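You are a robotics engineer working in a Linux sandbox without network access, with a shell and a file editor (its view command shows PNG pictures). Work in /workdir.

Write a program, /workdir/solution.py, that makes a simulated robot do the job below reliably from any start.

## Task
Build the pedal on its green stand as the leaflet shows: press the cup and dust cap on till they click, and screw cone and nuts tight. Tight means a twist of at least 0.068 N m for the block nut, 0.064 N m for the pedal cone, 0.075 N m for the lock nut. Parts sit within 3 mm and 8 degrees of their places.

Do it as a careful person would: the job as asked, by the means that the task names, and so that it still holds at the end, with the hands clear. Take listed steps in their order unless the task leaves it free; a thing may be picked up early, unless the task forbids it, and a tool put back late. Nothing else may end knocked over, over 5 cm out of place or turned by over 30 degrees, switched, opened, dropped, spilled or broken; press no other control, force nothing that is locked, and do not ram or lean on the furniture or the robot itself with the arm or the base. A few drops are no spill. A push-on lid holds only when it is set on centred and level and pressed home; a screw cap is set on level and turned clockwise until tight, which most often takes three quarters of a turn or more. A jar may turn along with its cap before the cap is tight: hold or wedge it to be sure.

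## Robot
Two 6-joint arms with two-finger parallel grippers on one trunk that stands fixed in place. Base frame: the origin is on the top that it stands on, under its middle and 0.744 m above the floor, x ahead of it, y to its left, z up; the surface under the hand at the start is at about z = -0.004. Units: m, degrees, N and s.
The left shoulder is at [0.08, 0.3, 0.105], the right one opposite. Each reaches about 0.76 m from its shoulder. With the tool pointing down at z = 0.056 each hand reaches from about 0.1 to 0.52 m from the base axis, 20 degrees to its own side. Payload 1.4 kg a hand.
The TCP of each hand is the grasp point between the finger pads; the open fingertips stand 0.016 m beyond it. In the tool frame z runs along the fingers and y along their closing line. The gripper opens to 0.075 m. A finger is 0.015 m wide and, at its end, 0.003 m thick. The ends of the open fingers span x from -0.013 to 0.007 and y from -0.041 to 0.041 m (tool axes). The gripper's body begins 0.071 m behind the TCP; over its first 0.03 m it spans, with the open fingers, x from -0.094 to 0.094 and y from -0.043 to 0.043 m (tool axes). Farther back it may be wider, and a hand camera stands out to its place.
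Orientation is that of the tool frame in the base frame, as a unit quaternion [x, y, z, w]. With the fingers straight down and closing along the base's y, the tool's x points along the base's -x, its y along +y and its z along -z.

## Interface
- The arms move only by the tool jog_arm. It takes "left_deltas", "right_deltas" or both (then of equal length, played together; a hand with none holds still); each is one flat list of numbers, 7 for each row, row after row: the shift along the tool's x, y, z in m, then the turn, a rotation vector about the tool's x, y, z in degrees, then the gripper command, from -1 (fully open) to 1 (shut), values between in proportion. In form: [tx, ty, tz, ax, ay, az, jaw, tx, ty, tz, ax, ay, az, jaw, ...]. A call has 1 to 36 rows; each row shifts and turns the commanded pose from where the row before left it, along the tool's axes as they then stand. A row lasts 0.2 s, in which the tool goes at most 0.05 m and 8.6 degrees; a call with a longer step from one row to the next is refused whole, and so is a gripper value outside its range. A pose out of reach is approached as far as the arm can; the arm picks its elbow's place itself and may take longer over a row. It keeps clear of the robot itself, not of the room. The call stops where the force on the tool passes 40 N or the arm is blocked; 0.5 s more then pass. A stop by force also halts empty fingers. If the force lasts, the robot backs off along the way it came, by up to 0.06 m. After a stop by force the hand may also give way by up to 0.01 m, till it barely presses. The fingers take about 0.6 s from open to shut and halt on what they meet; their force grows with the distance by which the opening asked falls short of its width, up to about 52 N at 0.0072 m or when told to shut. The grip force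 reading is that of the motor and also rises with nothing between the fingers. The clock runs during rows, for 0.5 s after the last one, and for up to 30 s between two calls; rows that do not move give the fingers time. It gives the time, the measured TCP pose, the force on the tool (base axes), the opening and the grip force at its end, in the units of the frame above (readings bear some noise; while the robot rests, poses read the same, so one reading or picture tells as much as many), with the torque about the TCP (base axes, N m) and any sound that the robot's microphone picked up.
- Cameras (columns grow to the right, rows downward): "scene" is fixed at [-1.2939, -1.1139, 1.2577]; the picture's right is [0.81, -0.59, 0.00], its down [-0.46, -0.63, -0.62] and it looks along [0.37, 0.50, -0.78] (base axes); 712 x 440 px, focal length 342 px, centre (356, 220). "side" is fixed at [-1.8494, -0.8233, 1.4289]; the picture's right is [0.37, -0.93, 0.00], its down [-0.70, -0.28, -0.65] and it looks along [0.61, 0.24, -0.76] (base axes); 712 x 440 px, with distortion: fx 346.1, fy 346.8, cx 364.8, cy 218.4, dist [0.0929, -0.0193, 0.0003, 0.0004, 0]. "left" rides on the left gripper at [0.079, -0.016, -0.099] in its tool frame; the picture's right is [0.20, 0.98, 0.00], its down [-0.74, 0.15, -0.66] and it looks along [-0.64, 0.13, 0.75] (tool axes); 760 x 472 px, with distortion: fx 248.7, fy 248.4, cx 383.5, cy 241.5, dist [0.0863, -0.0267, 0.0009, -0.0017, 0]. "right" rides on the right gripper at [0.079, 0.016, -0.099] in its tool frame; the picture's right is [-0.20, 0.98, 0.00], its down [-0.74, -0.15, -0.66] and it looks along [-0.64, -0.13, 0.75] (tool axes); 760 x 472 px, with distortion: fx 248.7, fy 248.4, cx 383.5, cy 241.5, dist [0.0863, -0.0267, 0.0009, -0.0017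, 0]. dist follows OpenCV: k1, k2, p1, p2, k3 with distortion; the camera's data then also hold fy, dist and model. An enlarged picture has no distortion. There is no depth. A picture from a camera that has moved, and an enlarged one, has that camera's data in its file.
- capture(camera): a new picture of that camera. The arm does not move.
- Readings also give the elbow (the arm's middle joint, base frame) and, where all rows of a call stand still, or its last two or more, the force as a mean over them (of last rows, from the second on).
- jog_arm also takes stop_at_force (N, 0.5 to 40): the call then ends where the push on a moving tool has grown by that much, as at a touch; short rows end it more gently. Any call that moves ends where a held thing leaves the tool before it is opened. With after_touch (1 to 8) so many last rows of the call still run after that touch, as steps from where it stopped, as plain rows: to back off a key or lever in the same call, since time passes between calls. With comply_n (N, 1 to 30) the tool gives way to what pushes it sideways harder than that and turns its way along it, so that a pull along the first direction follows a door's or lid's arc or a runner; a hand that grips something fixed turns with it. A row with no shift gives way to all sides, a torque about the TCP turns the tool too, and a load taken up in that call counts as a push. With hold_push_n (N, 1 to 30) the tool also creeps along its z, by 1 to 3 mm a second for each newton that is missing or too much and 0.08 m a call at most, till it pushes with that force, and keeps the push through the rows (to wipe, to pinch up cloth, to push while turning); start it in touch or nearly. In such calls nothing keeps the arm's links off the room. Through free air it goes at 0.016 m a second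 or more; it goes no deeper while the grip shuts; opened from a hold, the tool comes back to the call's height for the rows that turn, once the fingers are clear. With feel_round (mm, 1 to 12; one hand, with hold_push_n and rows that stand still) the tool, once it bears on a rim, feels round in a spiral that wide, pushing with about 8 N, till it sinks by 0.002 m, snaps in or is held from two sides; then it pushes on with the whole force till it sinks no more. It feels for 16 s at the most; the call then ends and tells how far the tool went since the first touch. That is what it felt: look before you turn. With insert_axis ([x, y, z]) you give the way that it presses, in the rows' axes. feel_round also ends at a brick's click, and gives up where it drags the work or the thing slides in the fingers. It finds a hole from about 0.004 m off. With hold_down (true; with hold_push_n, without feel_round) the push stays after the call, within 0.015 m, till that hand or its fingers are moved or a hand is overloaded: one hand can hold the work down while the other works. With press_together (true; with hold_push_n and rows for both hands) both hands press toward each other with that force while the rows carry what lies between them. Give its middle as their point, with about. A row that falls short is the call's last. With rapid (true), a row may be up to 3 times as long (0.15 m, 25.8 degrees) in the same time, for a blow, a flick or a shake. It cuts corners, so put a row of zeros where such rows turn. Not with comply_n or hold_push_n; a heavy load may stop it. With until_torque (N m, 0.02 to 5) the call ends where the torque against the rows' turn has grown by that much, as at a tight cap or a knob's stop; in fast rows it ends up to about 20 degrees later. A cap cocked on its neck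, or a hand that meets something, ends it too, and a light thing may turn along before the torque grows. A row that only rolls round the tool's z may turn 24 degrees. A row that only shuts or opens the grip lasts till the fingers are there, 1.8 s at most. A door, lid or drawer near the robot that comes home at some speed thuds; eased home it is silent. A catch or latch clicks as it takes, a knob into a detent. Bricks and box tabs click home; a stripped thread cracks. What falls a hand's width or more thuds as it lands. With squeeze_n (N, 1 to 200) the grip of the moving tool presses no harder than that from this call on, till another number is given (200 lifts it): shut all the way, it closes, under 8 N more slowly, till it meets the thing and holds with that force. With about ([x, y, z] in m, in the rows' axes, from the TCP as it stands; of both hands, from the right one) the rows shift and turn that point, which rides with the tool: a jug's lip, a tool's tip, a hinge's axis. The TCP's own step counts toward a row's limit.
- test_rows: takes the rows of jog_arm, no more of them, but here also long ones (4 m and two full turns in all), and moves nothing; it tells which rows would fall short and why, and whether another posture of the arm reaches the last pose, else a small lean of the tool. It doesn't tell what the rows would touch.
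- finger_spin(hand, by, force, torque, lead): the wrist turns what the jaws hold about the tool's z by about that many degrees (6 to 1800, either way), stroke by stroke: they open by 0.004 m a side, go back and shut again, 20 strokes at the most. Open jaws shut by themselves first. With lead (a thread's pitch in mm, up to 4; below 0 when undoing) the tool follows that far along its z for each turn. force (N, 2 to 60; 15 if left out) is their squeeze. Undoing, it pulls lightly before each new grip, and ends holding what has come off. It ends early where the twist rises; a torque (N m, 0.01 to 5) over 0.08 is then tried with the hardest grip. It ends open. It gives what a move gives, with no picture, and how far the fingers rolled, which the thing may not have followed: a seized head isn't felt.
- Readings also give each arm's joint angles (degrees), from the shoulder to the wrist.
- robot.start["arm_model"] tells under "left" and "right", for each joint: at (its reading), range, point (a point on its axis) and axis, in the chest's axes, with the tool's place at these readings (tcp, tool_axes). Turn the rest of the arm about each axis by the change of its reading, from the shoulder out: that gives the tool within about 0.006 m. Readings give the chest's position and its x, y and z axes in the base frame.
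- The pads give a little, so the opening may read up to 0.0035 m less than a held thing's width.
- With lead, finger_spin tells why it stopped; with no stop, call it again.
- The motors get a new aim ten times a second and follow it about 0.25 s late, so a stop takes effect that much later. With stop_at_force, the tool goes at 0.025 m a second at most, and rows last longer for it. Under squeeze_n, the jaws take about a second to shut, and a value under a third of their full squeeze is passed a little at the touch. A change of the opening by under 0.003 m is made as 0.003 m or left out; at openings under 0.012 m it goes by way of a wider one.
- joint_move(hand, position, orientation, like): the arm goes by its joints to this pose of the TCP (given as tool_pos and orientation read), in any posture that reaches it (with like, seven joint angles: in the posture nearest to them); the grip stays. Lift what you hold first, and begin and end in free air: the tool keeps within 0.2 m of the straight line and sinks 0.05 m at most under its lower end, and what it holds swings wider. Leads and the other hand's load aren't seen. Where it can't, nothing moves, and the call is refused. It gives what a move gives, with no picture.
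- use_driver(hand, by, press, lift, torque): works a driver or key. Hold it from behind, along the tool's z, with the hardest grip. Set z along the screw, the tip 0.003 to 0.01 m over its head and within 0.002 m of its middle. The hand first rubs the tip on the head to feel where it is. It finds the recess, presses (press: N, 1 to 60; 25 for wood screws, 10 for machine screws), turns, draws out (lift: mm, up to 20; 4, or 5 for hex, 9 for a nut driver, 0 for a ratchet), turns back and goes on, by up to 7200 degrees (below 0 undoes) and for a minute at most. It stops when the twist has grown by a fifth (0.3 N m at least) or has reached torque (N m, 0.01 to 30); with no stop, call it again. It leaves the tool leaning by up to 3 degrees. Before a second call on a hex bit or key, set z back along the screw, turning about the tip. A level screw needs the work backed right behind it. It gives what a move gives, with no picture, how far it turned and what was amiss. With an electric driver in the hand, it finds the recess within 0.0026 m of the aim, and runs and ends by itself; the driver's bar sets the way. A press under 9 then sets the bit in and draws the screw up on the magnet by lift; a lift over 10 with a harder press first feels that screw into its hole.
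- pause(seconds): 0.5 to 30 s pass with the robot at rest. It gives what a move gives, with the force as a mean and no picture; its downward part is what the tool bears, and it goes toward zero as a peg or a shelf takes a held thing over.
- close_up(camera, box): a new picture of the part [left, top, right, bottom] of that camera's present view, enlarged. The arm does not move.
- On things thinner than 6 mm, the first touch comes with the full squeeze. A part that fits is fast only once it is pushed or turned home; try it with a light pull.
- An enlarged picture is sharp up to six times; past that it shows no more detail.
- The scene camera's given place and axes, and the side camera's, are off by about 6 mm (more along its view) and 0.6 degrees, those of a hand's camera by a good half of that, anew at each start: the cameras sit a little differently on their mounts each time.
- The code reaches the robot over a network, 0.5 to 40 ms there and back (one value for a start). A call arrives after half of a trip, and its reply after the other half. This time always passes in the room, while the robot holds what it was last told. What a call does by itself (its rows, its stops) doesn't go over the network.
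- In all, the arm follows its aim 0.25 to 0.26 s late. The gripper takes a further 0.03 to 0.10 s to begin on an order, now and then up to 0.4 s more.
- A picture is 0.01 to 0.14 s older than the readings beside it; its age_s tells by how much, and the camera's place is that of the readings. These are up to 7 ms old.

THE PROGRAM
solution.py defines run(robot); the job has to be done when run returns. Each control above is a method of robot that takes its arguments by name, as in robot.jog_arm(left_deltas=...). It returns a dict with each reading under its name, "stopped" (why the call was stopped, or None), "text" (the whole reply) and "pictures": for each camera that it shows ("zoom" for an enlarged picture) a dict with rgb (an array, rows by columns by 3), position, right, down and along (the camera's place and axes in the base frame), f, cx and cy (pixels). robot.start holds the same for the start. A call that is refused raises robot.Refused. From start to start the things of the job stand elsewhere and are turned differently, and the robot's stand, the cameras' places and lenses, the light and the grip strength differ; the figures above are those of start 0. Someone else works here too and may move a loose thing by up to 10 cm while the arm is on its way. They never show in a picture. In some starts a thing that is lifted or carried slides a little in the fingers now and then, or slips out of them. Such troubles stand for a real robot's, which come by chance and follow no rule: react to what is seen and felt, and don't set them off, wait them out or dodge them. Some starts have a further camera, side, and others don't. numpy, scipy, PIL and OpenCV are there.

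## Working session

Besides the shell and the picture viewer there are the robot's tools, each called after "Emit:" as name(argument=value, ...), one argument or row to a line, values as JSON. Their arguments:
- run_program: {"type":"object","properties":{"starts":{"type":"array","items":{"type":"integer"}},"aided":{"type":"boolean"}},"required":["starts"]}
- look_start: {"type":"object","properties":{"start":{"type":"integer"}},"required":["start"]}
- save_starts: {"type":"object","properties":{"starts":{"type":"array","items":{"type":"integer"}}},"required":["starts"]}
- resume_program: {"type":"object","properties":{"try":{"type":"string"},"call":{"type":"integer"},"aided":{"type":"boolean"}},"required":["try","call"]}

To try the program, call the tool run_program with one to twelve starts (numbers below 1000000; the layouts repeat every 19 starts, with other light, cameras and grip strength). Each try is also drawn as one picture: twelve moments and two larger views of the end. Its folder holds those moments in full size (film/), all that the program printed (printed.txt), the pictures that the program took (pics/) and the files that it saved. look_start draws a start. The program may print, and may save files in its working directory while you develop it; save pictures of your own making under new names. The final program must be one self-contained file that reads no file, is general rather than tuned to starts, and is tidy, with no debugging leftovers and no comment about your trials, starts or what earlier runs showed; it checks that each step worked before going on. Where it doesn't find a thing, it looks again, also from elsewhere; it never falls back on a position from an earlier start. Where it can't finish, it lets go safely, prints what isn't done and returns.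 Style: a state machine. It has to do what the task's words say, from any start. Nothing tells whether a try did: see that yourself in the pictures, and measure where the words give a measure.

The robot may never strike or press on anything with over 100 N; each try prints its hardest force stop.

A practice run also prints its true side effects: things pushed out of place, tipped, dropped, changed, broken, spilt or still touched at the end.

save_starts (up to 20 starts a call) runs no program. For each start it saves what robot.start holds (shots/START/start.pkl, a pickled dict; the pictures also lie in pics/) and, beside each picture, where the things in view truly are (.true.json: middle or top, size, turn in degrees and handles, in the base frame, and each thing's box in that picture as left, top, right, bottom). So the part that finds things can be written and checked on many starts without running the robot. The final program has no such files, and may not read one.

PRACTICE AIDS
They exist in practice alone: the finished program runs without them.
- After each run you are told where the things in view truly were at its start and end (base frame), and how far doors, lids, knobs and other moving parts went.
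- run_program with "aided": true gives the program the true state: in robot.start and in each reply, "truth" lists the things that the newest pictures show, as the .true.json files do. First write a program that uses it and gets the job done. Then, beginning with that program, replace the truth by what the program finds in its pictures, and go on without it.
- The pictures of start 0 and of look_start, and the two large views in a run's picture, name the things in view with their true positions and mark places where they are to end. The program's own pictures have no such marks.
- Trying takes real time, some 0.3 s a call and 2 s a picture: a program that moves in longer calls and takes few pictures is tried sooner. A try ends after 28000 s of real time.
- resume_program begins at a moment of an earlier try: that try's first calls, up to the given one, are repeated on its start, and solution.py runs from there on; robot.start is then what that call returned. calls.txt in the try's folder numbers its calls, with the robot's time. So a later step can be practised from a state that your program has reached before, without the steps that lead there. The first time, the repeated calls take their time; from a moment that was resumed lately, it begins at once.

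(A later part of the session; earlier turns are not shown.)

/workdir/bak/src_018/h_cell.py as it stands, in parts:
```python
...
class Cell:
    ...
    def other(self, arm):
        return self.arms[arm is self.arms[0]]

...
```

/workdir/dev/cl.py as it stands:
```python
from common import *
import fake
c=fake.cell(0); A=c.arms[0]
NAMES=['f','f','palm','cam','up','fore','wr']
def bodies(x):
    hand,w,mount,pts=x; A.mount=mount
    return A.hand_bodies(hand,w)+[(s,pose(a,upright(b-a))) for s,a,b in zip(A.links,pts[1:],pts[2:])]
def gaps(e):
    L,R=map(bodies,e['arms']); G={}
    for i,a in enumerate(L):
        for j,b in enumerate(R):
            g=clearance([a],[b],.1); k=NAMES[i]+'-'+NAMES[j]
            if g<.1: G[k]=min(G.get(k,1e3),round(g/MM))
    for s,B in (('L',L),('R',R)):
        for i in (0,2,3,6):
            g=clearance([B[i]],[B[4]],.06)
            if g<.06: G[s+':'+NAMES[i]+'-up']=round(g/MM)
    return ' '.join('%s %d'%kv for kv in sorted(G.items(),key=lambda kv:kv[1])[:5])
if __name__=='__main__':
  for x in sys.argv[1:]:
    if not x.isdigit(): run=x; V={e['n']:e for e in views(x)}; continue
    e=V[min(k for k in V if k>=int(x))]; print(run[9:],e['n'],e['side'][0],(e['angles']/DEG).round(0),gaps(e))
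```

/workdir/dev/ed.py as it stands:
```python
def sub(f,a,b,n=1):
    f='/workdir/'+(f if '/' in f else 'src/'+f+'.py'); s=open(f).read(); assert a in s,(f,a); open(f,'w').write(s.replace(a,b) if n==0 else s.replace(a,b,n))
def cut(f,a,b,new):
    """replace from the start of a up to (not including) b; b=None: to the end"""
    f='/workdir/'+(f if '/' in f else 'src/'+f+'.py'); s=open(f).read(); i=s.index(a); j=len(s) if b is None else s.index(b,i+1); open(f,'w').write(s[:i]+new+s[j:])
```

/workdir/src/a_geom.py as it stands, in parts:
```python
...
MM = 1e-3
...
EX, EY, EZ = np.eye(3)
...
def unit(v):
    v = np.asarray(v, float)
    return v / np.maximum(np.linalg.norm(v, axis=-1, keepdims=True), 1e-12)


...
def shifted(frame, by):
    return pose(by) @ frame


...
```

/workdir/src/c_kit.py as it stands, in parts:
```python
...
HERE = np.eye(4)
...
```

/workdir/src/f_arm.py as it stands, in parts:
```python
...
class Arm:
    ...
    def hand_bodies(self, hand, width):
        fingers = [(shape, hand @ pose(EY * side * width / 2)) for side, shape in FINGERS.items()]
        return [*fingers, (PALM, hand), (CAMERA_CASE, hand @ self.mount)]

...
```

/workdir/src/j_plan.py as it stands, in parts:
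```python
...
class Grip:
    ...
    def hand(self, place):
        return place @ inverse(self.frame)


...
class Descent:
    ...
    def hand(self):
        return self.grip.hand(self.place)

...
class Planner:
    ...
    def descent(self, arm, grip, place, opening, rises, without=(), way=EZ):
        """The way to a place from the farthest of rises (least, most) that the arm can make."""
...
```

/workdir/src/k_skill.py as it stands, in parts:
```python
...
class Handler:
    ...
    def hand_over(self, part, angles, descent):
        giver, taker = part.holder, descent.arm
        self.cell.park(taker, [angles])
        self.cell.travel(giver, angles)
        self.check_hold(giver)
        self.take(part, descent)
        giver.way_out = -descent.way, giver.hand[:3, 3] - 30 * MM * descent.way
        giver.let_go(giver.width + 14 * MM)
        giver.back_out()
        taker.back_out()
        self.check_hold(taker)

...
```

View /workdir/pics/m.png

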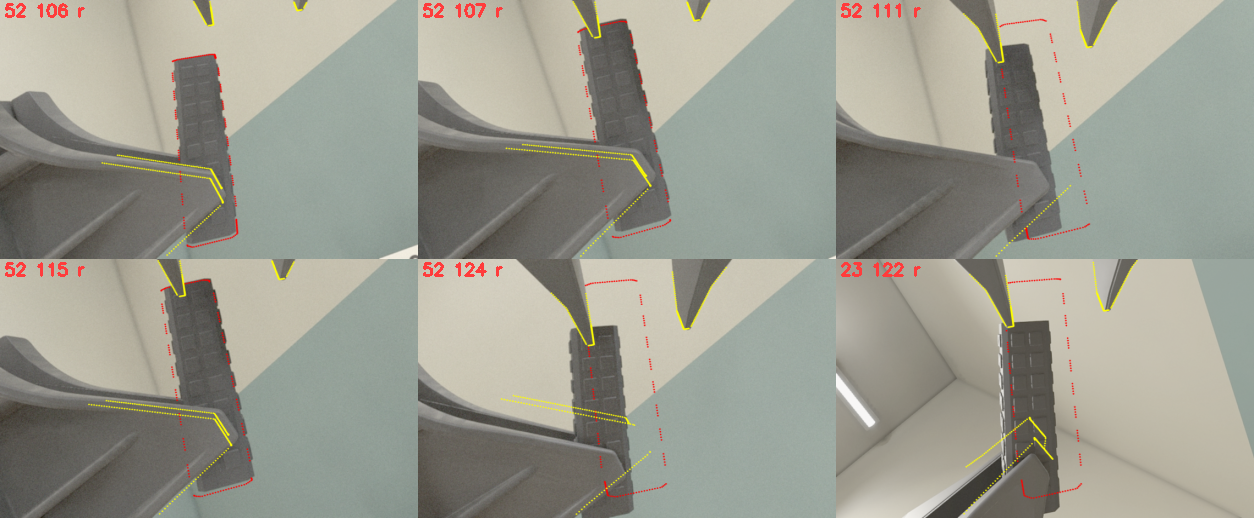

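```bash
cd /workdir && cat src/j_plan.py
```

```text
from i_gauge import *


# ---------------------------------------------------------------- choosing grips

@dataclass(eq=False)
class Grip:
    """A way to hold a part: its pose in the hand, and the band by which it is held."""
    frame: np.ndarray
    band: Band
    cost: float = 0.0

    @property
    def width(self):
        return self.band.width * MM

    def moved(self, by):
        return Grip(self.frame @ by, self.band, self.cost)

    def hand(self, place):
        return place @ inverse(self.frame)


@dataclass(eq=False)
class Descent:
    """A straight approach to a part's place, from the motor angles above to those below; way points back along it."""
    arm: Arm
    grip: Grip
    place: np.ndarray
    opening: float
    above: np.ndarray
    below: np.ndarray
    cost: float
    way: np.ndarray
    skew: float = 0.0  # how far the closing fingers are to swing a lying part round

    @property
    def yaw(self):
        return heading(self.place[:3, 0])

    @property
    def hand(self):
        return self.grip.hand(self.place)

    def hand_at(self, part):
        """The hand's pose for the part where it is now. It does not follow a round part's turn about its axis."""
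        place = skewed(part, part.place, self.skew)
        hand, axis = self.grip.hand(place), place[:3, 2] * (self.grip.band.turns == ALL_ROUND)
        return turned(hand, axis * (difference(self.hand, hand)[3:] @ axis), place[:3, 3])


def cheapest(choices):
    return min(filter(None, choices), key=lambda choice: choice.cost, default=None)


def grip_at(band, edge, lean, cost=0.0):
    """The grip whose fingertips reach to the height edge of a part, and lean by that angle from its axis."""
    axes = hand_axes(0, lean)
    reach = (TIP_CORNERS - PAD) @ axes[2]
    height = edge - (reach.min() if abs(lean) <= np.pi / 2 else reach.max())
    return Grip(inverse(pose((band.x * MM, 0, height) - axes @ PAD, axes)), band, cost)


def grips(kind, leans):
    for band, lean in itertools.product(kind.bands, leans):
        edge, best = (band.lowest, 35) if abs(lean) <= 90 else (band.highest, -155)
        if edge is not None:
            grip = grip_at(band, edge * MM, lean * DEG, band.cost + abs(wrap((lean - best) * DEG)))
            yield grip.moved(pose(axes=rotation(-EZ * band.turns[0] * DEG)))


def grip_of(part):
    return Grip(part.frame, part.band)


def around(grip):
    """The opening at which the fingers pass around a part's corners."""
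    return 1.1 * grip.width + 6.5 * MM


def turned_over(kind):
    return pose(2 * kind.shape.middle[2] * EZ, rotation(EX * np.pi))


def skewed(part, place, skew):
    return turned(place, EZ * skew, apply(place, part.shape.middle))


def variants(kind, grip):
    """The grips that hold a part just as this one does, for all that can be told."""
    turned_ones = [grip.moved(pose(axes=rotation(EZ * (turn - grip.band.turns[0]) * DEG))) for turn in grip.band.turns]
    return turned_ones + [each.moved(turned_over(kind)) for each in turned_ones if kind.reversible]


def upright_grip(kind, grip):
    """The same grip with a reversible part counted as standing the way up that suits the hand."""
    return grip.moved(turned_over(kind)) if kind.reversible and grip.frame[:3, 2] @ (0.5, 0, 1) > 0 else grip


class Planner:
    """Finds grips, and poses for them, that the arms reach with room to spare."""
    MARGIN = 4.5 * DEG
    HOVER = 22 * MM
    LEANS = (35, 27, 42, 18, 50, 60, 70, 80, 90, 8, -5, -20)
    ODD_LEANS = (-35, -50, -65, -80, -100, -115, -125, -135, -150, -165, 180, 165, 150, 135, 125, 115, 105)
    MEETING_RANGE = (0, -40, 45, -60, 35, -105), (100, 50, 150, 75, 145, 105)

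    def __init__(self, cell):
        self.cell = cell
        self.postures = cell.random.uniform(*self.MEETING_RANGE, (15000, 6)) * DEG
        self.daring = False  # whether plans may use up most of that room

    def strain(self, arm, angles):
        """How awkward a posture is; after a setback also how far it is out of favour, by chance."""
        near_limit = max(0.0, 1 - arm.real.margin(angles) / (12 * DEG))
        whim = 0.15 * min(self.cell.setbacks, 3) * self.cell.random.random()
        return near_limit + 0.25 * (angles[4] - np.pi / 2) ** 2 + 0.15 * angles[5] ** 2 + max(0.0, 1 - angles[2]) + whim

    def crowding(self, arm, angles, hand, opening, without=()):
        """How close a posture comes to things, or None if it is too close."""
        bodies, links = arm.hand_bodies(hand, opening), arm.link_bodies(angles)
        floor, furniture, small = self.cell.floor, self.cell.furniture, self.cell.small_things(without)
        least = 2.5 if self.daring else 8
        return tightness((bodies[:2], floor, 0, 1), (bodies[:2], small, 0.8, 5), (bodies[:2], furniture, least / 2, 12),
                         (bodies[2:], floor + small + self.cell.plinths, least, 20), (bodies, links[:1], 15, 30),
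                         (bodies[2:] + links, furniture, least + 4, 30), (links[1:], floor + small, least + 4, 25),
                         (bodies + links[1:], arm.twin.link_bodies(arm.PARKED)[:1], 30, 70))

    def descent(self, arm, grip, place, opening, rises, without=(), way=EZ):
        """The way to a place from the farthest of rises (least, most) that the arm can make."""
        hand = grip.hand(place)
        angles = below = arm.reach(hand)
        cost = 0.0
        for rise in np.unique(np.r_[np.arange(0, rises[1], 12 * MM), rises]):
            higher = None if angles is None else arm.reach(shifted(hand, rise * way), angles)
            crowding = None if higher is None else self.crowding(arm, higher, shifted(hand, rise * way), opening, without)
            if crowding is None:
                if rise <= rises[0]:
                    return None
                cost += 6 * (rises[1] - rise)
                break
            angles, cost = higher, max(cost, crowding + self.strain(arm, higher))
        return Descent(arm, grip, place, opening, angles, below, cost + grip.cost, way)

    def easiest(self, arm, options, work_out, enough=3):
        """The best descent for the (grip, place) options, of which those with easy postures are tried first."""
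        postures = [(arm.reach(grip.hand(place)), grip, place) for grip, place in options]
        postures = sorted((p for p in postures if p[0] is not None), key=lambda p: self.strain(arm, p[0]))
        return cheapest(itertools.islice(filter(None, (work_out(grip, place) for _, grip, place in postures)), enough))

    def picking(self, arm, part, grip, place, skew=0.0):
        """The way down to a part that lies at place, or that is to lie there."""
        def work_out(variant, _):
            for spare in (22, 14, 8):
                opening = min(grip.width + spare * MM + part.kind.height * abs(np.sin(skew)), arm.WIDEST)
                descent = self.descent(arm, variant, place, opening, (least, max(least, 115 * MM)), [part])
                if descent:
                    eye = (descent.hand @ arm.mount)[:3, 3] + 20 * MM * EZ
                    unseen = hidden(apply(place, part.shape.corners), eye, self.cell.things([part])[2:], 0).mean()
                    return replace(descent, cost=descent.cost + 2 * unseen + (22 - spare) / 20 + 3 * abs(skew), skew=skew)
            return None

        place = skewed(part, place, skew)
        least = 175 * MM - place[2, 3] if apply(place, part.shape.corners)[:, 2].min() > 50 * MM else 35 * MM
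        hands = [(variant, variant.hand(place)) for variant in variants(part.kind, grip)]
        return self.easiest(arm, [(variant, place) for variant, hand in hands
                                  if abs(hand[2, 1]) < np.sin(12 * DEG) and hand[2, 2] < -np.cos(62 * DEG)], work_out)

    def placing(self, arm, step, grip, part):
        """The way down the step's rod or spindle, as far as the fingers can go along."""
        def work_out(_, place):
            for drop in np.unique(np.minimum([0, 2, 4, 7, 10, 15], max(0, step.mouths[-1] - 3 - step.rest))) * MM:
                rise = step.mouths[0] * MM + self.HOVER - place[2, 3] - drop
                descent = self.descent(arm, grip, shifted(place, drop * EZ), grip.width + 5 * MM, (rise, rise), [part])
                if descent:
                    descent.cost += drop / (60 * MM if step.kind.thin else 8 * MM)
                    return descent
            return None

        folds = step.kind.folds if step.kind.keyed else 24
        return self.easiest(arm, [(grip, step.frame(step.rest * MM, 2 * np.pi * k / folds)) for k in range(folds)], work_out, 2)

    def delivering(self, part, step):
        """The way onto the pedal for a part that is held; one that swivels may come to it aslant."""
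        turns = np.array([0, -10, 10, -20, 20, -30, 30] if part.kind.swivels else [0]) * DEG
        held = (Grip(turned(part.frame, EY * turn, part.frame[:3, 3]), part.band) for turn in turns)
        return next(filter(None, (self.placing(part.holder, step, grip, part) for grip in held)), None)

    def building(self, part, step):
        """The (arm, grip) pairs with which a part can be built in, with the cost of that in the grip; the best first."""
        descents = filter(None, (self.placing(arm, step, grip, part)
                                 for arm in self.cell.arms for grip in grips(part.kind, self.LEANS)))
        return [(d.arm, Grip(d.grip.frame, d.grip.band, d.cost)) for d in sorted(descents, key=lambda d: d.cost)]

    def direct(self, part, place, building):
        """The best descent to a part with one of the grips in which it can be built in."""
        best = None
        for arm, grip in building:
            if best is None or grip.cost + 0.3 < best.cost:
                best = cheapest([best, self.picking(arm, part, grip, place)])
        return best

    def meeting(self, giver, part, held, grip):
        """(How tight it is, the way of approach in the giver's hand) if one hand is to take what the other holds."""
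        hand, cost = grip.hand(held.frame), 0.0
        way, mine = unit(EZ - hand[:3, 2]), giver.hand_bodies(HERE, held.width) + giver.hand_bodies(HERE, held.width + 12 * MM)
        for gap, spare in ((0, 0), (0, 18), (8, 18), (20, 18), (45, 18)):
            theirs = giver.twin.hand_bodies(shifted(hand, gap * MM * way), grip.width + spare * MM)
            tight = tightness((theirs[:2], mine[:2] + mine[4:6], 2, 8), (theirs[2:], mine[2:6], 12, 40), (theirs[:2], mine[2:4], 12, 30))
            if tight is None:
                return None
            cost = max(cost, tight)
        unseen = hidden(apply(held.frame, part.shape.corners), (hand @ giver.twin.mount)[:3, 3], mine[:4], 0).mean()
        return cost + 2 * unseen, way

    def handing(self, giver, part, held, building):
        """The giver's motor angles, and the other arm's descent, for taking over a part in the grip held; or None."""
        def traits(hands):
            return np.hstack([hands[:, :3, 3], 0.15 * hands[:, :3, 0], 0.15 * hands[:, :3, 2]])

        taker = giver.twin
        meetings = [(variant, self.meeting(giver, part, held, variant))
                    for arm, grip in building if arm is taker for variant in variants(part.kind, grip)]
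        meetings = sorted(((Grip(grip.frame, grip.band, grip.cost + meeting[0]), meeting[1])
                           for grip, meeting in meetings if meeting), key=lambda meeting: meeting[0].cost)
        if not meetings:
            return None
        offers, takes = (np.array([arm.real.forward(angles) for angles in self.postures]) for arm in (giver, taker))
        handy, tree, choices = np.nonzero(np.abs(offers[:, 2, 3] - 0.3) < 0.12)[0], KDTree(traits(takes)), []
        for grip, way in meetings[:24]:
            for index in handy[np.argsort(tree.query(traits(offers[handy] @ grip.hand(held.frame)))[0])[:6]]:
                angles, offer = self.postures[index], offers[index]
                descent = self.descent(taker, grip, offer @ held.frame, grip.width + 18 * MM, (40 * MM, 60 * MM), [part],
                                       offer[:3, :3] @ way)
                if descent and self.apart(giver, angles, descent):
                    choices.append((descent.cost + self.strain(giver, angles), angles, descent))
        return min(choices, key=lambda choice: choice[0])[1:] if choices else None

    def apart(self, giver, angles, descent):
        """Whether the giver, at these motor angles, is clear of all things and of the arm that takes over."""
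        taker, hand, links = descent.arm, descent.hand, giver.link_bodies(angles)
        mine, theirs = giver.hand_bodies(giver.real.forward(angles), 40 * MM), taker.link_bodies(descent.below)
        tight = tightness((mine, self.cell.things() + links[:1] + theirs, 45, 46), (mine, [(CLUTTER, HERE)], 25, 26),
                          (links, self.cell.things()[2:] + theirs + taker.hand_bodies(hand, 40 * MM), 25, 26))
        return tight is not None and giver.allowed_beside(angles, (descent.below, descent.above))

    def clearings(self, part):
        """A few free spots on the board, those first that lie within easy reach of both arms."""
        spots = apply(self.cell.board, np.array(list(itertools.product(range(-220, 221, 10), range(-80, 81, 10), [0]))) * MM)
        for shape, frame in self.cell.small_things([part]):
            spots = spots[shape.box_gap(apply(inverse(frame), spots)) > part.shape.radius + 18 * MM]
        while len(spots):
            spot = spots[np.argmin(sum((np.linalg.norm(spots - arm.foot, axis=1) - 0.3) ** 2 for arm in self.cell.arms))]
            spots = spots[np.linalg.norm(spots - spot, axis=1) > 70 * MM]
            yield spot

    def setting_down(self, arm, part, held, building=None):
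        """A descent that lays a part on the board; with building, so that it can then be built in without more ado."""
        for spot, tilt in itertools.product(itertools.islice(self.clearings(part), 6), part.kind.rests):
            for attitude in part.kind.attitudes(tilt, 30 * DEG):
                descent = self.picking(arm, part, held, shifted(attitude, spot))
                if descent and (building is None or self.direct(part, descent.place, building)):
                    return descent
        return None

    def fetching(self, parts, building):
        """The one of the parts, and the descent to it, by which it gets to the pedal with the least regripping."""
        direct = {self.direct(part, part.frame, building): part for part in parts}
        if any(direct):
            return direct[cheapest(direct)], cheapest(direct)
        leans, skews = (range(-177, 181, 3), (0, -15, 15, -30, 30)) if self.daring else (self.LEANS + self.ODD_LEANS, [0])
        taken = {self.picking(arm, part, grip, part.frame, skew * DEG): part for part in parts for arm in self.cell.arms
                 for grip in grips(part.kind, leans) for skew in (skews if abs(part.frame[2, 2]) < 0.5 else [0])}
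        pickings = sorted(filter(None, taken), key=lambda descent: descent.cost - 0.7 * descent.grip.cost)
        for sequel, descent in itertools.product((self.handing, self.setting_down), pickings[:8]):
            if sequel(descent.arm, taken[descent], descent.grip, building):
                return taken[descent], descent
        return taken[cheapest(taken)], cheapest(taken)

    # screwing and pressing

    def stack(self, step):
        """The parts that the fingertips come close to, by design, while they fix a part."""
        return [part for part in self.cell.parts if part.step and (part.step.x == step.x or part.kind is PLATE)]

    def fixing(self, arm, part, grip, azimuth):
        """The way down to a part on the pedal for open fingers that lean toward azimuth."""
        place = part.step.held_at(part.frame[2, 3], azimuth)
        rise = 180 * MM - apply(grip.hand(place), TIP_CORNERS)[:, 2].min()
        return self.descent(arm, grip, place, around(grip), (rise, rise), self.stack(part.step))

    def pressing(self, part):
        hold, found = part.step.hold, []
        for arm, lean in itertools.product(self.cell.arms, np.array([12, 20, 28, 36, 45]) * DEG):
            options = [(grip_at(hold, hold.lowest * MM, lean, 2 * lean), part.step.frame(part.frame[2, 3], turn * DEG))
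                       for turn in ALL_ROUND]
            found.append(self.easiest(arm, options, lambda grip, place: self.fixing(arm, part, grip, heading(place[:3, 0]))))
        return cheapest(found)

    def turning(self, part):
        """The best (descent to a nut, angle through which the hand can swing, half of it to either side)."""
        step, choices = part.step, []
        for arm, lean in itertools.product(self.cell.arms, np.array([14, 21, 28, 36, 45]) * DEG):
            grip, arc = grip_at(step.hold, step.hold.lowest * MM, lean), []
            for azimuth in heading(-arm.foot) + np.arange(-90, 91, 5) * DEG:
                angles, crowding = arm.reach(grip.hand(shifted(step.held_at(part.frame[2, 3], azimuth), 3 * MM * EZ))), None
                if arm.real.margin(angles) > self.MARGIN:
                    crowding = self.crowding(arm, angles, grip.hand(step.held_at(0, azimuth)), around(grip), self.stack(step))
                arc = [] if crowding is None else [*arc, (azimuth, crowding + 0.3 * self.strain(arm, angles))]
                eye = (grip.hand(step.held_at(0, azimuth)) @ arm.mount)[:3, 3]
                shown = not STAND.hides(apply(step.frame(), np.array([(0, 3.5, 10.5), (0, -3.5, 10.5)]) * MM), eye, 0).any()
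                for first in range(len(arc) - 5 if shown or not step.x else 0):
                    span, worst = azimuth - arc[first][0], max(cost for _, cost in arc[first:])
                    choices.append((worst + 3 / span + lean, arm, grip, azimuth, span))
        for _, arm, grip, azimuth, span in sorted(choices, key=lambda choice: choice[0]):
            descent = self.fixing(arm, part, grip, azimuth - span / 2)
            if descent:
                return descent, span
        return None, 0.0
```

```bash
cd /workdir/dev; export PYTHONPATH=.:$PYTHONPATH; python3 cl.py 028_start52 106 107 111 115 123 124 028_start23 121 122 125 2>&1 | tail -12; grep -n -A14 -E "^(PALM|CAMERA_CASE|FINGERS|LINK_RADII|def finger)" ../src/c_kit.py | cut -c1-190 | head -70; grep -h -B8 "grasp" ../runs/028_start*/log.txt >/dev/null; for s in ../runs/028_start*; do awk -v s=$s '/== REGRIP/ {f=1} /== (PUT_ON|RECOVER|PICK)/{f=0} f&&/  part /{n=$2} f&&/grasp/{print s, n, $0}' $s/log.txt | cut -c9-120; done
```

```text
52 106 r [ 37. -31.  97.  30.  83.  10.] f-f 57
52 107 r [ 37. -27.  97.  26.  78.  12.] f-f 39 palm-f 85 f-palm 89
52 111 r [ 45. -25.  96.  24.  91.  11.] f-f 32 f-palm 62 palm-f 66 palm-cam 74 f-cam 76
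52 115 r [ 37. -27.  97.  27.  76.  10.] f-f 38 palm-f 86 f-palm 89
52 123 r [ 13. -19. 105.  -2.  84.  14.] f-f 26 f-palm 60 palm-f 68 palm-palm 79 f-cam 95
52 124 r [ 14. -19. 105.  -2.  87.  14.] f-f 24 f-palm 57 palm-f 64 palm-palm 75 f-cam 85
23 121 r [ 34. -11. 135. -70.  86.  42.] f-f 60
23 122 r [ 38.  -9. 128. -66.  95.  39.] f-f 40 f-palm 90 palm-f 92
23 125 r [ 57. -26. 149. -63. 118.  33.] f-f 56
6:def finger_shape(side):
7-    """One finger in the hand's axes, with its pad in the plane y = 0."""
8-    shape = Shape(1).line((-4.3, 0, 16), (-37.9, 0.27 * side, -21))
9-    shape.line((6.5, 3.15 * side, 15), (7.2, 7.6 * side, -11.3)).line((7.2, 7.6 * side, -11.3), (7.4, 11.5 * side, -21))
10-    shape.step = 0.3
11-    shape.line((6.5, 0, 16), (-4.3, 0, 16)).line((6.5, 0, 16), (6.5, 2.5 * side, 16))
12-    sections = [(16, -4.3, 6.5, 3.0), (-11.3, -29.1, 7.2, 7.6), (-21, -37.9, 7.4, 11.5), (-56, -72, 8, 28), (-71, -88, 8, 8)]
13-    for pair in zip(sections, sections[1:]):
14-        shape.solid([(x, y * side, z) for z, far, near, thick in pair for x in (far, near) for y in (0, thick)])
15-    return shape
16-
17-
18-def box_shape(x, y, z):
19-    return Shape(10).solid(list(itertools.product(x, y, z)))
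20-
--
53:FINGERS = {side: finger_shape(side) for side in (-1, 1)}
54-PAD = np.array([1.1, 0, 10.6]) * MM
55-TIP_CORNERS = np.array([(-4.3, 0, 16), (6.5, 0, 16)]) * MM
56:PALM = box_shape((-94, 8), (-45, 45), (-100, -71)).lathe([(38, -195), (38, -100)], -44)
57:CAMERA_CASE = box_shape((-22, 22), (-22, 50), (-26, -1))
58:LINK_RADII = (45, 42, 38)
59-POLE = Shape(10).lathe([(60, -10), (60, 30)]).lathe([(25, 30), (25, 700)])
60-PLINTH = box_shape((-52, 52), (-112, 112), (-67, -45))
61-STAND = stand_shape()
62-BOARD_HALF = np.array([280, 110]) * MM
63-TABLE_LEVEL = -12 * MM
64-BOARD = Shape(8).prism(rectangle(*BOARD_HALF / MM), TABLE_LEVEL / MM, 0)
65-PEG = Shape(10).lathe([(4, 0), (4, 16)])
66-HERE = np.eye(4)
67-LEAFLET_SHEET = np.array([(-95, 4), (76, 263)])
68-LEAFLET = leaflet_shape()
69-TABLE = box_shape((-700, 700), (-500, 400), (-60, -12))
70-WALL = box_shape((-700, 900), (390, 600), (0, 800))
71-CLUTTER = box_shape((-700, 700), (-500, 400), (-60, 85))
72-
028_start21 136   grasp right [ 0.84  0.39  0.91 -0.   -0.6  -1.29] width 0.0173 0.0184 16.0
028_start23 133   grasp right [ 0.86 -0.76  1.99 -3.35  0.07  1.75] width 0.0241 0.023 32.0
028_start23 204   grasp right [ 0.11  0.05  0.57  0.38  1.11 -0.01] width 0.0173 0.0184 12.4
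028_start29 127   grasp right [-0.89 -0.72  1.95 -0.66  2.22  0.34] width 0.0218 0.023 31.8
028_start29 169   grasp right [-0.19  0.37 -0.08 -0.41 -0.18  0.11] width 0.0173 0.0184 16.6
028_start44 148   grasp right [-0.06  0.54  0.48  1.67  0.22 -0.56] width 0.0222 0.023 31.7
028_start45 152   grasp right [ 0.2   0.22  1.31 -0.79  1.83  0.54] width 0.0173 0.0184 14.9
028_start49 95   grasp left [-0.39  0.74  2.06  3.76  0.76  0.6 ] width 0.0223 0.023 32.8
028_start49 495   grasp left [ 0.46  2.47  0.29 -1.42 -0.91  0.37] width 0.0252 0.026000000000000002 22.2
028_start52 131   grasp right [ 0.2  -1.46 -1.37  3.91  0.86  0.49] width 0.0228 0.023 32.3
028_start52 521   grasp left [ 0.86  1.09  1.9   0.61  0.14 -0.4 ] width 0.0248 0.026000000000000002 22.6
028_start53 149   grasp right [ 0.46  0.14  0.59  0.11  0.64 -0.79] width 0.0174 0.0184 14.4
028_start53 315   grasp left [-0.03 -0.07  0.05  0.42  1.27  0.55] width 0.024 0.0222 15.6
028_start53 500   grasp left [ 0.1  -0.09 -0.19  0.41  1.37  0.76] width 0.0246 0.026000000000000002 20.9
028_start60 489   grasp left [ 0.98 -1.14 -0.28  1.39  1.68 -0.34] width 0.0248 0.026000000000000002 22.7
028_start89 113   grasp right [-0.08 -0.2   0.04  0.64 -0.81  0.44] width 0.0225 0.023 35.3
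028_start89 148   grasp right [ 0.02  0.19  0.42  0.32  0.4  -0.49] width 0.0173 0.0184 16.4
```

```bash
cd /workdir/dev; export PYTHONPATH=.:$PYTHONPATH; python3 - <<'E'
from ed import *
sub('j_plan','''def upright_grip(kind, grip):''','''def parting_way(hand, other):
    """The way by which a hand leaves another one without sweeping its fingers sideways through what both hold."""
    way = other[:3, 2] - hand[:3, 2]
    return unit(way - hand[:3, 1] * (way @ hand[:3, 1]))


def upright_grip(kind, grip):''')
sub('j_plan','''        way, mine = unit(EZ - hand[:3, 2]), giver.hand_bodies(HERE, held.width) + giver.hand_bodies(HERE, held.width + 12 * MM)
        for gap, spare in ((0, 0), (0, 18), (8, 18), (20, 18), (45, 18)):
            theirs = giver.twin.hand_bodies(shifted(hand, gap * MM * way), grip.width + spare * MM)
''','''        mine = giver.hand_bodies(HERE, held.width) + giver.hand_bodies(HERE, held.width + 12 * MM)
        way, retreat = parting_way(hand, HERE), parting_way(HERE, hand)
        for gap, spare in (*((-gap * retreat, 0) for gap in (0, 10, 30)), *((gap * way, 18) for gap in (0, 8, 20, 45))):
            theirs = giver.twin.hand_bodies(shifted(hand, gap * MM), grip.width + spare * MM)
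''')
sub('k_skill','''        giver.way_out = -descent.way, giver.hand[:3, 3] - 30 * MM * descent.way
''','''        retreat = parting_way(giver.hand, taker.hand)
        giver.way_out = retreat, giver.hand[:3, 3] + 30 * MM * retreat
''')
E
cd ..; show(){ L=$(grep -n "SETBACK $2" runs/028_start$1/log.txt | head -1 | cut -d: -f1); sed -n "$((L-$3)),$((L+$4))p" runs/028_start$1/log.txt | grep -v -e crept -e "  pedal " | cut -c1-170; }; echo 23; show 23 "FIX Setback('the left arm was" 26 12; echo; echo 21;  show 21 FIX 24 5; grep -n "def unit" -A3 src/a_geom.py
```

```text
23
  turned 155 0.0112 26.2 0.08
  turned 134 0.0112 26.0 0.12
  turned 114 0.0112 26.2 0.12
  turned 93 0.0112 26.2 0.11
  turned 72 0.0112 26.1 0.11
  turned 51 0.0112 26.2 0.1
   part  636 left 0.83/207 [1.  0.1 0.5]
  at [  0.01   0.04 156.71] lean [ 0.06 -0.04] yaw 20.9 in hand [  0.01   0.04 156.71] [ 0. -0.  1.]
  shut 176 0.0112 24.0
  turned 155 0.0112 23.5 0.08
  turned 134 0.0112 23.6 0.12
  turned 114 0.0112 24.4 0.07
  turned 93 0.0112 23.5 0.08
  turned 72 0.0112 23.7 0.09
  turned 51 0.0112 23.7 0.06
   part  637 left 0.82/195 [0.8 0.1 0.1]
  at [  0.02   0.03 156.29] lean [ 0.03 -0.03] yaw 21.2 in hand [  0.02   0.03 156.29] [ 0. -0.  1.]
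  shut 176 0.0143 23.1
  turned 155 0.0143 22.5 0.09
  turned 134 0.0143 22.7 0.11
  turned 114 0.0143 22.3 0.05
  turned 93 0.0143 22.1 0.1
  !! 2427 jog_arm {'stopped': 'stopped in row 4 (left hand): the force on the tool passed its limit at 40 N (the readings are from after the stop); the commanded pose is 
[2427 3243s 7202w 452c p638] SETBACK FIX Setback('the left arm was stopped: stopped in row 4 (left hand): the force on the tool passed its limit at 40 N (the readings are
[2427 3243s 7202w 452c p638] == RECOVER lock nut
[2432 3248s 7213w 452c p638] == DECIDE lock nut
[2432 3248s 7213w 452c p638] == CHECK lock nut
  released
   part  638 left 0.87/201 [ 0.2 -0.3  1. ]
  at [  0.16   0.02 157.01] lean [ 0.61 -0.43] yaw 22.6 in hand [  0.16   0.02 157.01] [ 0.01 -0.01  1.  ]
[2433 3248s 7214w 452c p639] == FIX lock nut
  turning left lean 21.0 176.0445057793305 130.0
   part  639 left 0.83/217 [ 0.5 -0.7  0.9]
  at [  0.05   0.02 157.  ] lean [-0.04  0.09] yaw 22.5 in hand [  0.05   0.02 157.  ] [-0.  0.  1.]

21
   part  201 left 0.80/96 [-1.5 -0.8 -1.2]
  at [-25.97  -0.22 139.99] lean [-0.02 -0.18] yaw -75.3 in hand [-25.97  -0.22 139.99] [-0. -0.  1.]
  shut 184 0.0096 11.3
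  turned 14 0.0096 11.8 0.09
   part  202 left 0.79/96 [-1.5 -0.8 -1.3]
  at [-25.97  -0.23 139.67] lean [ 0.01 -0.13] yaw -75.9 in hand [-25.97  -0.23 139.67] [ 0. -0.  1.]
  shut 184 0.0096 10.5
  turned 14 0.0096 10.5 0.05
   part  203 left 0.81/70 [-1.4 -0.9 -1.3]
  at [-25.95  -0.28 139.34] lean [-0.02 -0.22] yaw -76.1 in hand [-25.95  -0.28 139.34] [-0. -0.  1.]
  shut 184 0.0094 20.2
  turned 14 0.0094 19.3 0.08
   part  204 left 0.75/57 [-2.2 -1.1 -1.8]
  at [-25.96  -0.29 139.12] lean [-0.04 -0.24] yaw -76.0 in hand [-25.96  -0.29 139.12] [-0. -0.  1.]
  shut 184 0.0094 20.4
  turned 14 0.0094 19.6 0.07
   part  205 left 0.65/34 [-1.  -0.4 -0.9]
  at [-25.99  -0.16 138.58] lean [-0.03 -0.17] yaw -83.9 in hand [-25.99  -0.16 138.58] [-0. -0.  1.]
  short [ 29.62   9.38  85.06  79.63 103.99  88.61] [ 30.41   9.19  85.16  84.16 102.89  88.28]
[729 1016s 2264w 181c p206] SETBACK FIX Setback('the left arm has fallen short')
[729 1016s 2264w 181c p206] == RECOVER block nut
[734 1022s 2278w 181c p206] == DECIDE block nut
[734 1022s 2278w 181c p206] == CHECK block nut
  released
23:def unit(v):
24-    v = np.asarray(v, float)
25-    return v / np.maximum(np.linalg.norm(v, axis=-1, keepdims=True), 1e-12)
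26-
```

```bash
cd /workdir; show(){ L=$(grep -n "SETBACK $2" runs/028_start$1/log.txt | head -1 | cut -d: -f1); sed -n "$((L-$3)),$((L+$4))p" runs/028_start$1/log.txt | grep -v -e crept -e "turned" | cut -c1-70; }; echo 23; show 23 "FIX Setback('the left arm was" 56 0; echo; echo 21;  show 21 FIX 44 0; grep -h "turning" runs/028_start21/log.txt; cat src/i_gauge.py
```

```text
23
   pedal 630 left 0.68/495 [-0.6  0.  -0.7]
   part  630 left 0.84/233 [0.9 0.1 0.8]
  at [  0.     0.03 158.15] lean [0.04 0.01] yaw 21.8 in hand [  0.   
  shut 176 0.0116 13.0
   pedal 631 left 0.68/486 [-0.6 -0.2 -0.9]
   part  631 left 0.83/223 [0.9 0.1 0.7]
  at [  0.     0.03 157.8 ] lean [ 0.05 -0.01] yaw 22.2 in hand [  0. 
  shut 176 0.0117 7.1
   pedal 632 left 0.66/505 [-0.8 -0.  -0.4]
   part  632 left 0.83/219 [0.9 0.1 0.7]
  at [  0.     0.02 157.47] lean [ 0.04 -0.02] yaw 21.7 in hand [  0. 
  shut 176 0.0114 21.4
   pedal 633 left 0.67/506 [-0.7 -0.  -0.9]
   part  633 left 0.81/217 [1.  0.1 0.8]
  at [  0.     0.02 157.14] lean [ 0.04 -0.04] yaw 21.6 in hand [  0. 
  shut 176 0.0112 25.2
   pedal 634 left 0.65/498 [-0.5 -0.1 -0.9]
   part  634 left 0.82/213 [0.9 0.1 0.4]
  at [  0.01   0.03 156.94] lean [ 0.04 -0.01] yaw 22.0 in hand [  0.0
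  shut 176 0.0112 26.3
   pedal 636 left 0.66/514 [-0.2  0.  -0. ]
   part  636 left 0.83/207 [1.  0.1 0.5]
  at [  0.01   0.04 156.71] lean [ 0.06 -0.04] yaw 20.9 in hand [  0.0
  shut 176 0.0112 24.0
   pedal 637 left 0.66/515 [-0.4 -0.  -0.2]
   part  637 left 0.82/195 [0.8 0.1 0.1]
  at [  0.02   0.03 156.29] lean [ 0.03 -0.03] yaw 21.2 in hand [  0.0
  shut 176 0.0143 23.1
  !! 2427 jog_arm {'stopped': 'stopped in row 4 (left hand): the force
[2427 3243s 7202w 452c p638] SETBACK FIX Setback('the left arm was sto

21
   pedal 197 left 0.80/409 [0.  0.3 0.2]
   part  197 left 0.77/118 [-1.5 -0.3 -0.9]
  at [-26.02  -0.02 141.31] lean [-0.06  0.02] yaw -74.5 in hand [-26.
  shut 184 0.0094 22.1
   pedal 198 left 0.79/387 [ 0.2  0.1 -0.2]
   part  198 left 0.77/116 [-1.4 -0.3 -1. ]
  at [-26.01   0.01 140.93] lean [-0.1  -0.01] yaw -74.7 in hand [-26.
  shut 184 0.0096 16.2
   pedal 199 left 0.68/401 [0.  0.5 0.2]
   part  199 left 0.78/101 [-1.3 -0.6 -0.9]
  at [-25.99  -0.14 140.68] lean [-0.06 -0.1 ] yaw -75.0 in hand [-25.
  shut 184 0.0094 21.4
   pedal 200 left 0.78/444 [ 0.5 -0.4  0.5]
   part  200 left 0.79/100 [-1.4 -0.3 -1. ]
  at [-26.01   0.01 140.26] lean [-0.07  0.04] yaw -74.3 in hand [-26.
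  shut 184 0.0096 15.3
   pedal 201 left 0.68/452 [-0.   0.6  0.4]
   part  201 left 0.80/96 [-1.5 -0.8 -1.2]
  at [-25.97  -0.22 139.99] lean [-0.02 -0.18] yaw -75.3 in hand [-25.
  shut 184 0.0096 11.3
   pedal 202 left 0.68/457 [0.7 0.4 0.9]
   part  202 left 0.79/96 [-1.5 -0.8 -1.3]
  at [-25.97  -0.23 139.67] lean [ 0.01 -0.13] yaw -75.9 in hand [-25.
  shut 184 0.0096 10.5
   pedal 203 left 0.67/449 [0.9 0.1 1.2]
   part  203 left 0.81/70 [-1.4 -0.9 -1.3]
  at [-25.95  -0.28 139.34] lean [-0.02 -0.22] yaw -76.1 in hand [-25.
  shut 184 0.0094 20.2
   pedal 204 left 0.67/460 [0.8 0.2 1.4]
   part  204 left 0.75/57 [-2.2 -1.1 -1.8]
  at [-25.96  -0.29 139.12] lean [-0.04 -0.24] yaw -76.0 in hand [-25.
  shut 184 0.0094 20.4
   pedal 205 left 0.72/411 [-0.6  1.4  1.6]
   part  205 left 0.65/34 [-1.  -0.4 -0.9]
  at [-25.99  -0.16 138.58] lean [-0.03 -0.17] yaw -83.9 in hand [-25.
  short [ 29.62   9.38  85.06  79.63 103.99  88.61] [ 30.41   9.19  85
[729 1016s 2264w 181c p206] SETBACK FIX Setback('the left arm has fall
  turning left lean 21.0 184.49758705567208 170.0
  turning left lean 21.0 184.5211971674139 170.0
  turning left lean 21.0 179.48895451024487 175.0
  turning left lean 14.000000000000027 174.48039871609504 160.00000000000003
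  turning left lean 14.000000000000027 164.5132962751878 135.0
from h_cell import *


# ---------------------------------------------------------------- measuring

def slip(part, size):
    """The doubt about a held part that may have slid and turned between the pads."""
    carry, turn = lever(part.frame[:3, 3] - PAD), np.array([6, 9, 6] if part.kind.swivels else [1.2, 2, 1.2])
    return carry @ spread(size * np.array([1, 0.3, 1]) * MM, np.minimum(size * turn, 12) * DEG) @ carry.T


class Gauge:
    """A Kalman filter over the slack of both arms and the pose of one part, fed with close pictures."""
    SLACK = spread(1.5 * MM, 0.35 * DEG)
    PLAY = 0.09 * DEG
    JITTER = spread(0.06 * MM, 0.02 * DEG)
    RANGING = 0.012  # the share by which a thing's size in one picture may mislead about its distance
    PIVOTS = (0, -10, 10, -20, 20, -32, 32, -45, 45)
    TIPS = np.array([(0, 0, 165), (-26, 0, 148), (26, 0, 148), (-26, 0, 122), (26, 0, 122)]) * MM

    def __init__(self, cell):
        self.cell = cell
        self.covariance = block_diag(self.SLACK, self.SLACK, self.SLACK)
        self.marks = {arm: -np.inf for arm in cell.arms}
        self.part = self.doubt = None
        self.firm = False  # whether the holder's own camera last saw the part sit where it should

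    def _slot(self, arm):
        return slice(0, 6) if arm is self.cell.arms[0] else slice(6, 12)

    def _carried(self, arm, frame):
        """How the state moves a frame that rides with an arm's hand."""
        rows = np.zeros((6, 18))
        if arm:
            rows[:, self._slot(arm)] = lever(frame[:3, 3] - arm.hand[:3, 3])
        return rows

    def _catch_up(self, part):
        """Allows for the arms' moves since the last picture, and for a new part or a new doubt about it."""
        if part and (part is not self.part or part.doubt is not self.doubt):
            self.covariance = block_diag(self.covariance[:12, :12], part.doubt)
        self.part = part
        for arm in self.cell.arms:
            slot, kept = self._slot(arm), np.exp((self.marks[arm] - arm.travelled) / (250 * MM))
            play = arm.real.jacobian(arm.angles)[1] * self.PLAY * (kept < 1)
            self.covariance[slot] *= kept
            self.covariance[:, slot] *= kept
            self.covariance[slot, slot] += (1 - kept ** 2) * self.SLACK + play @ play.T + self.JITTER
            self.marks[arm] = arm.travelled

    def _fit(self, arm, view, bodies, guesses, rows):
        """Fits bodies at one of the guessed frames, which the state moves as rows tell."""
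        view.frame = arm.hand @ arm.mount
        points = view.outline(placed(bodies, guesses[0]))[0]
        anchor = apply(inverse(guesses[0]), points.mean(axis=0)) if len(points) else bodies[0][0].middle
        doubt = rows @ self.covariance @ rows.T + self.JITTER / 10
        carry, sight = lever(guesses[0][:3, :3] @ anchor)[:3], apply(guesses[0], anchor) - view.eye
        reach = 3 * np.sqrt(np.linalg.eigvalsh(carry @ doubt @ carry.T)[-1]) / norm(sight)
        doubt[:3, :3] += np.outer(sight, sight) * self.RANGING ** 2
        fit = best_fit(view, bodies, guesses, min(6 + reach * view.focal[0], 150), lambda _: doubt, 3, anchor)
        self.told = "%.2f/%d %s" % (fit.score, fit.count, "" if fit.info is None else (carry @ difference(fit.frame, fit.expected) / MM).round(1))  # DEV
        return fit if fit.count >= 25 else Fit(fit.frame)

    def _absorb(self, fit, rows):
        gain = self.covariance @ rows.T @ inverse(fit.doubt)
        change = gain @ difference(fit.frame, fit.expected)
        self.covariance = self.covariance - gain @ (fit.doubt - inverse(inverse(fit.doubt) + fit.info)) @ gain.T
        for arm in self.cell.arms:
            arm.slack = arm.slack + change[self._slot(arm)]
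        self.part.frame = nudged(self.part.frame, change[12:])
        self.part.doubt = self.doubt = self.covariance[12:, 12:].copy()

    def _blockers(self, without):
        hands = [body for arm in self.cell.arms for body in arm.hand_bodies(arm.hand, arm.width)[:3]]
        return hands + [(part.shape, part.place) for part in self.cell.parts if part.frame is not None and part not in without]

    def _see_pedal(self, arm, view):
        built = [part for part in self.cell.parts if part.step and part.kind in (PLATE, CUP) and part is not self.part]
        bodies, rows = [(STAND, HERE), *((part.shape, part.frame) for part in built)], -self._carried(arm, HERE)
        view.blockers = self._blockers(built)
        fit = self._fit(arm, view, bodies, [HERE], rows)
        trace("   pedal", view.n, arm.side, self.told)  # DEV
        if fit.score > 0.35:
            self._absorb(fit, rows)
        elif fit.count > 100:
            self.loosen(arm, 0.7)

    def _see_part(self, arm, view, variations):
        part = self.part
        view.blockers = [(STAND, HERE), *self._blockers([part])]
        rows = self._carried(part.holder, part.place) - self._carried(arm, part.place)
        rows[:, 12:] = np.kron(np.eye(2), part.holder.hand[:3, :3] if part.holder else np.eye(3))
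        fit = self._fit(arm, view, [(part.shape, HERE)], [part.place @ each for each in variations], rows)
        trace("   part ", view.n, arm.side, self.told)  # DEV
        wanted = 0.75 * max(part.kind.clarity, part.clarity.get(arm, 0))
        if part.holder and fit.score < wanted:
            fit = self._find_again(arm, view, rows, fit)
        if arm is part.holder:
            self.firm = fit.score >= 0.85 * wanted
        if fit.score < 0.62 * part.kind.clarity:
            return False
        part.frame = part.frame @ inverse(part.place) @ fit.expected
        part.clarity[arm] = fit.score
        self._absorb(fit, rows)
        return True

    def _find_again(self, arm, view, rows, poor):
        """A clearly better fit than the poor one, for a held part that has slid or a hand that is off; else the poor one."""
        part, hand, kept = self.part, self.part.holder.hand, self.covariance
        firm = self.firm and arm is not part.holder
        blind = part.holder if arm is not part.holder and part.kind in (BARREL, BLOCK) else None  # the part hides the stand
        self.covariance = kept + block_diag(*(4 * self.SLACK * (each is blind) for each in self.cell.arms), slip(part, 1 if firm else 3))
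        pivoted = [turned(part.place, hand[:3, 1] * turn * DEG, apply(hand, PAD)) for turn in ([0] if firm else self.PIVOTS)]
        fit = self._fit(arm, view, [(part.shape, HERE)], pivoted, rows)
        trace("   slid?", view.n, arm.side, self.told)  # DEV
        if fit.merit > poor.merit + 0.08 and (arm is part.holder or fit.merit > max(poor.merit + 0.15, 0.55)):
            return fit
        self.covariance = kept
        return poor

    def loosen(self, arm, size):
        """Adds to the doubt about where an arm is."""
        self._catch_up(self.part)
        self.covariance[self._slot(arm), self._slot(arm)] += size ** 2 * self.SLACK

    def inspect(self, arm, part, variations=(HERE,)):
        """Improves a part's pose with one arm's camera, and tells whether the part shows there."""
        self._catch_up(part)
        corners, slot = apply(part.place, part.shape.corners), self._slot(arm).start
        doubt = part.doubt[0, 0] + self.covariance[slot, slot] * (arm is not part.holder)
        view = arm.look(corners, border=arm.lens["f"] * (4 * MM + 3 * np.sqrt(doubt)) / norm(corners.mean(axis=0) - arm.camera().eye))
        return self._see_part(arm, view, variations)

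    def measure(self, part, arms, variations=(HERE,)):
        """Improves the pose of a part on or over the pedal, and tells with which arms' cameras it shows."""
        self._catch_up(part)
        corners = apply(part.place, part.shape.corners[(part.shape.corners[:, 2] < 30 * MM) | bool(part.step)])
        arms = [arm for arm in arms if arm.faces(corners)]
        views = {arm: arm.look(np.vstack([corners, self.TIPS]), border=15) for arm in arms}
        seen = []
        for arm in sorted(arms, key=lambda arm: arm is not part.holder):
            if arm is not part.holder:
                self._see_pedal(arm, views[arm])
            if self._see_part(arm, views[arm], variations):
                seen.append(arm)
        if part.holder in views:
            self._see_pedal(part.holder, views[part.holder])
        trace("  at", part.place[:3, 3] / MM, "lean", part.place[:2, 2] / DEG, "yaw", round(heading(part.place[:3, 0]) / DEG, 1), "in hand", part.frame[:3, 3] / MM, part.frame[:3, 2].round(3))  # DEV
        return seen

    def teach(self, arm):
        """Lets an arm's linkage take over what is known of its slack."""
        hand, carry, slot = arm.hand, lever(arm.camera().eye - arm.hand[:3, 3]), self._slot(arm)
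        arm.learn(arm.angles, hand @ arm.mount, np.linalg.inv(carry @ self.covariance[slot, slot] @ carry.T))
        arm.slack = difference(hand, arm.real.forward(arm.angles))
```

```bash
cd /workdir/dev; export PYTHONPATH=.:$PYTHONPATH; python3 ov.py 028_start21 198 203 205 028_start23 630 636 637 -g -s0.55 -c3 2>&1 | tail -3
```

```text
(no output)
```

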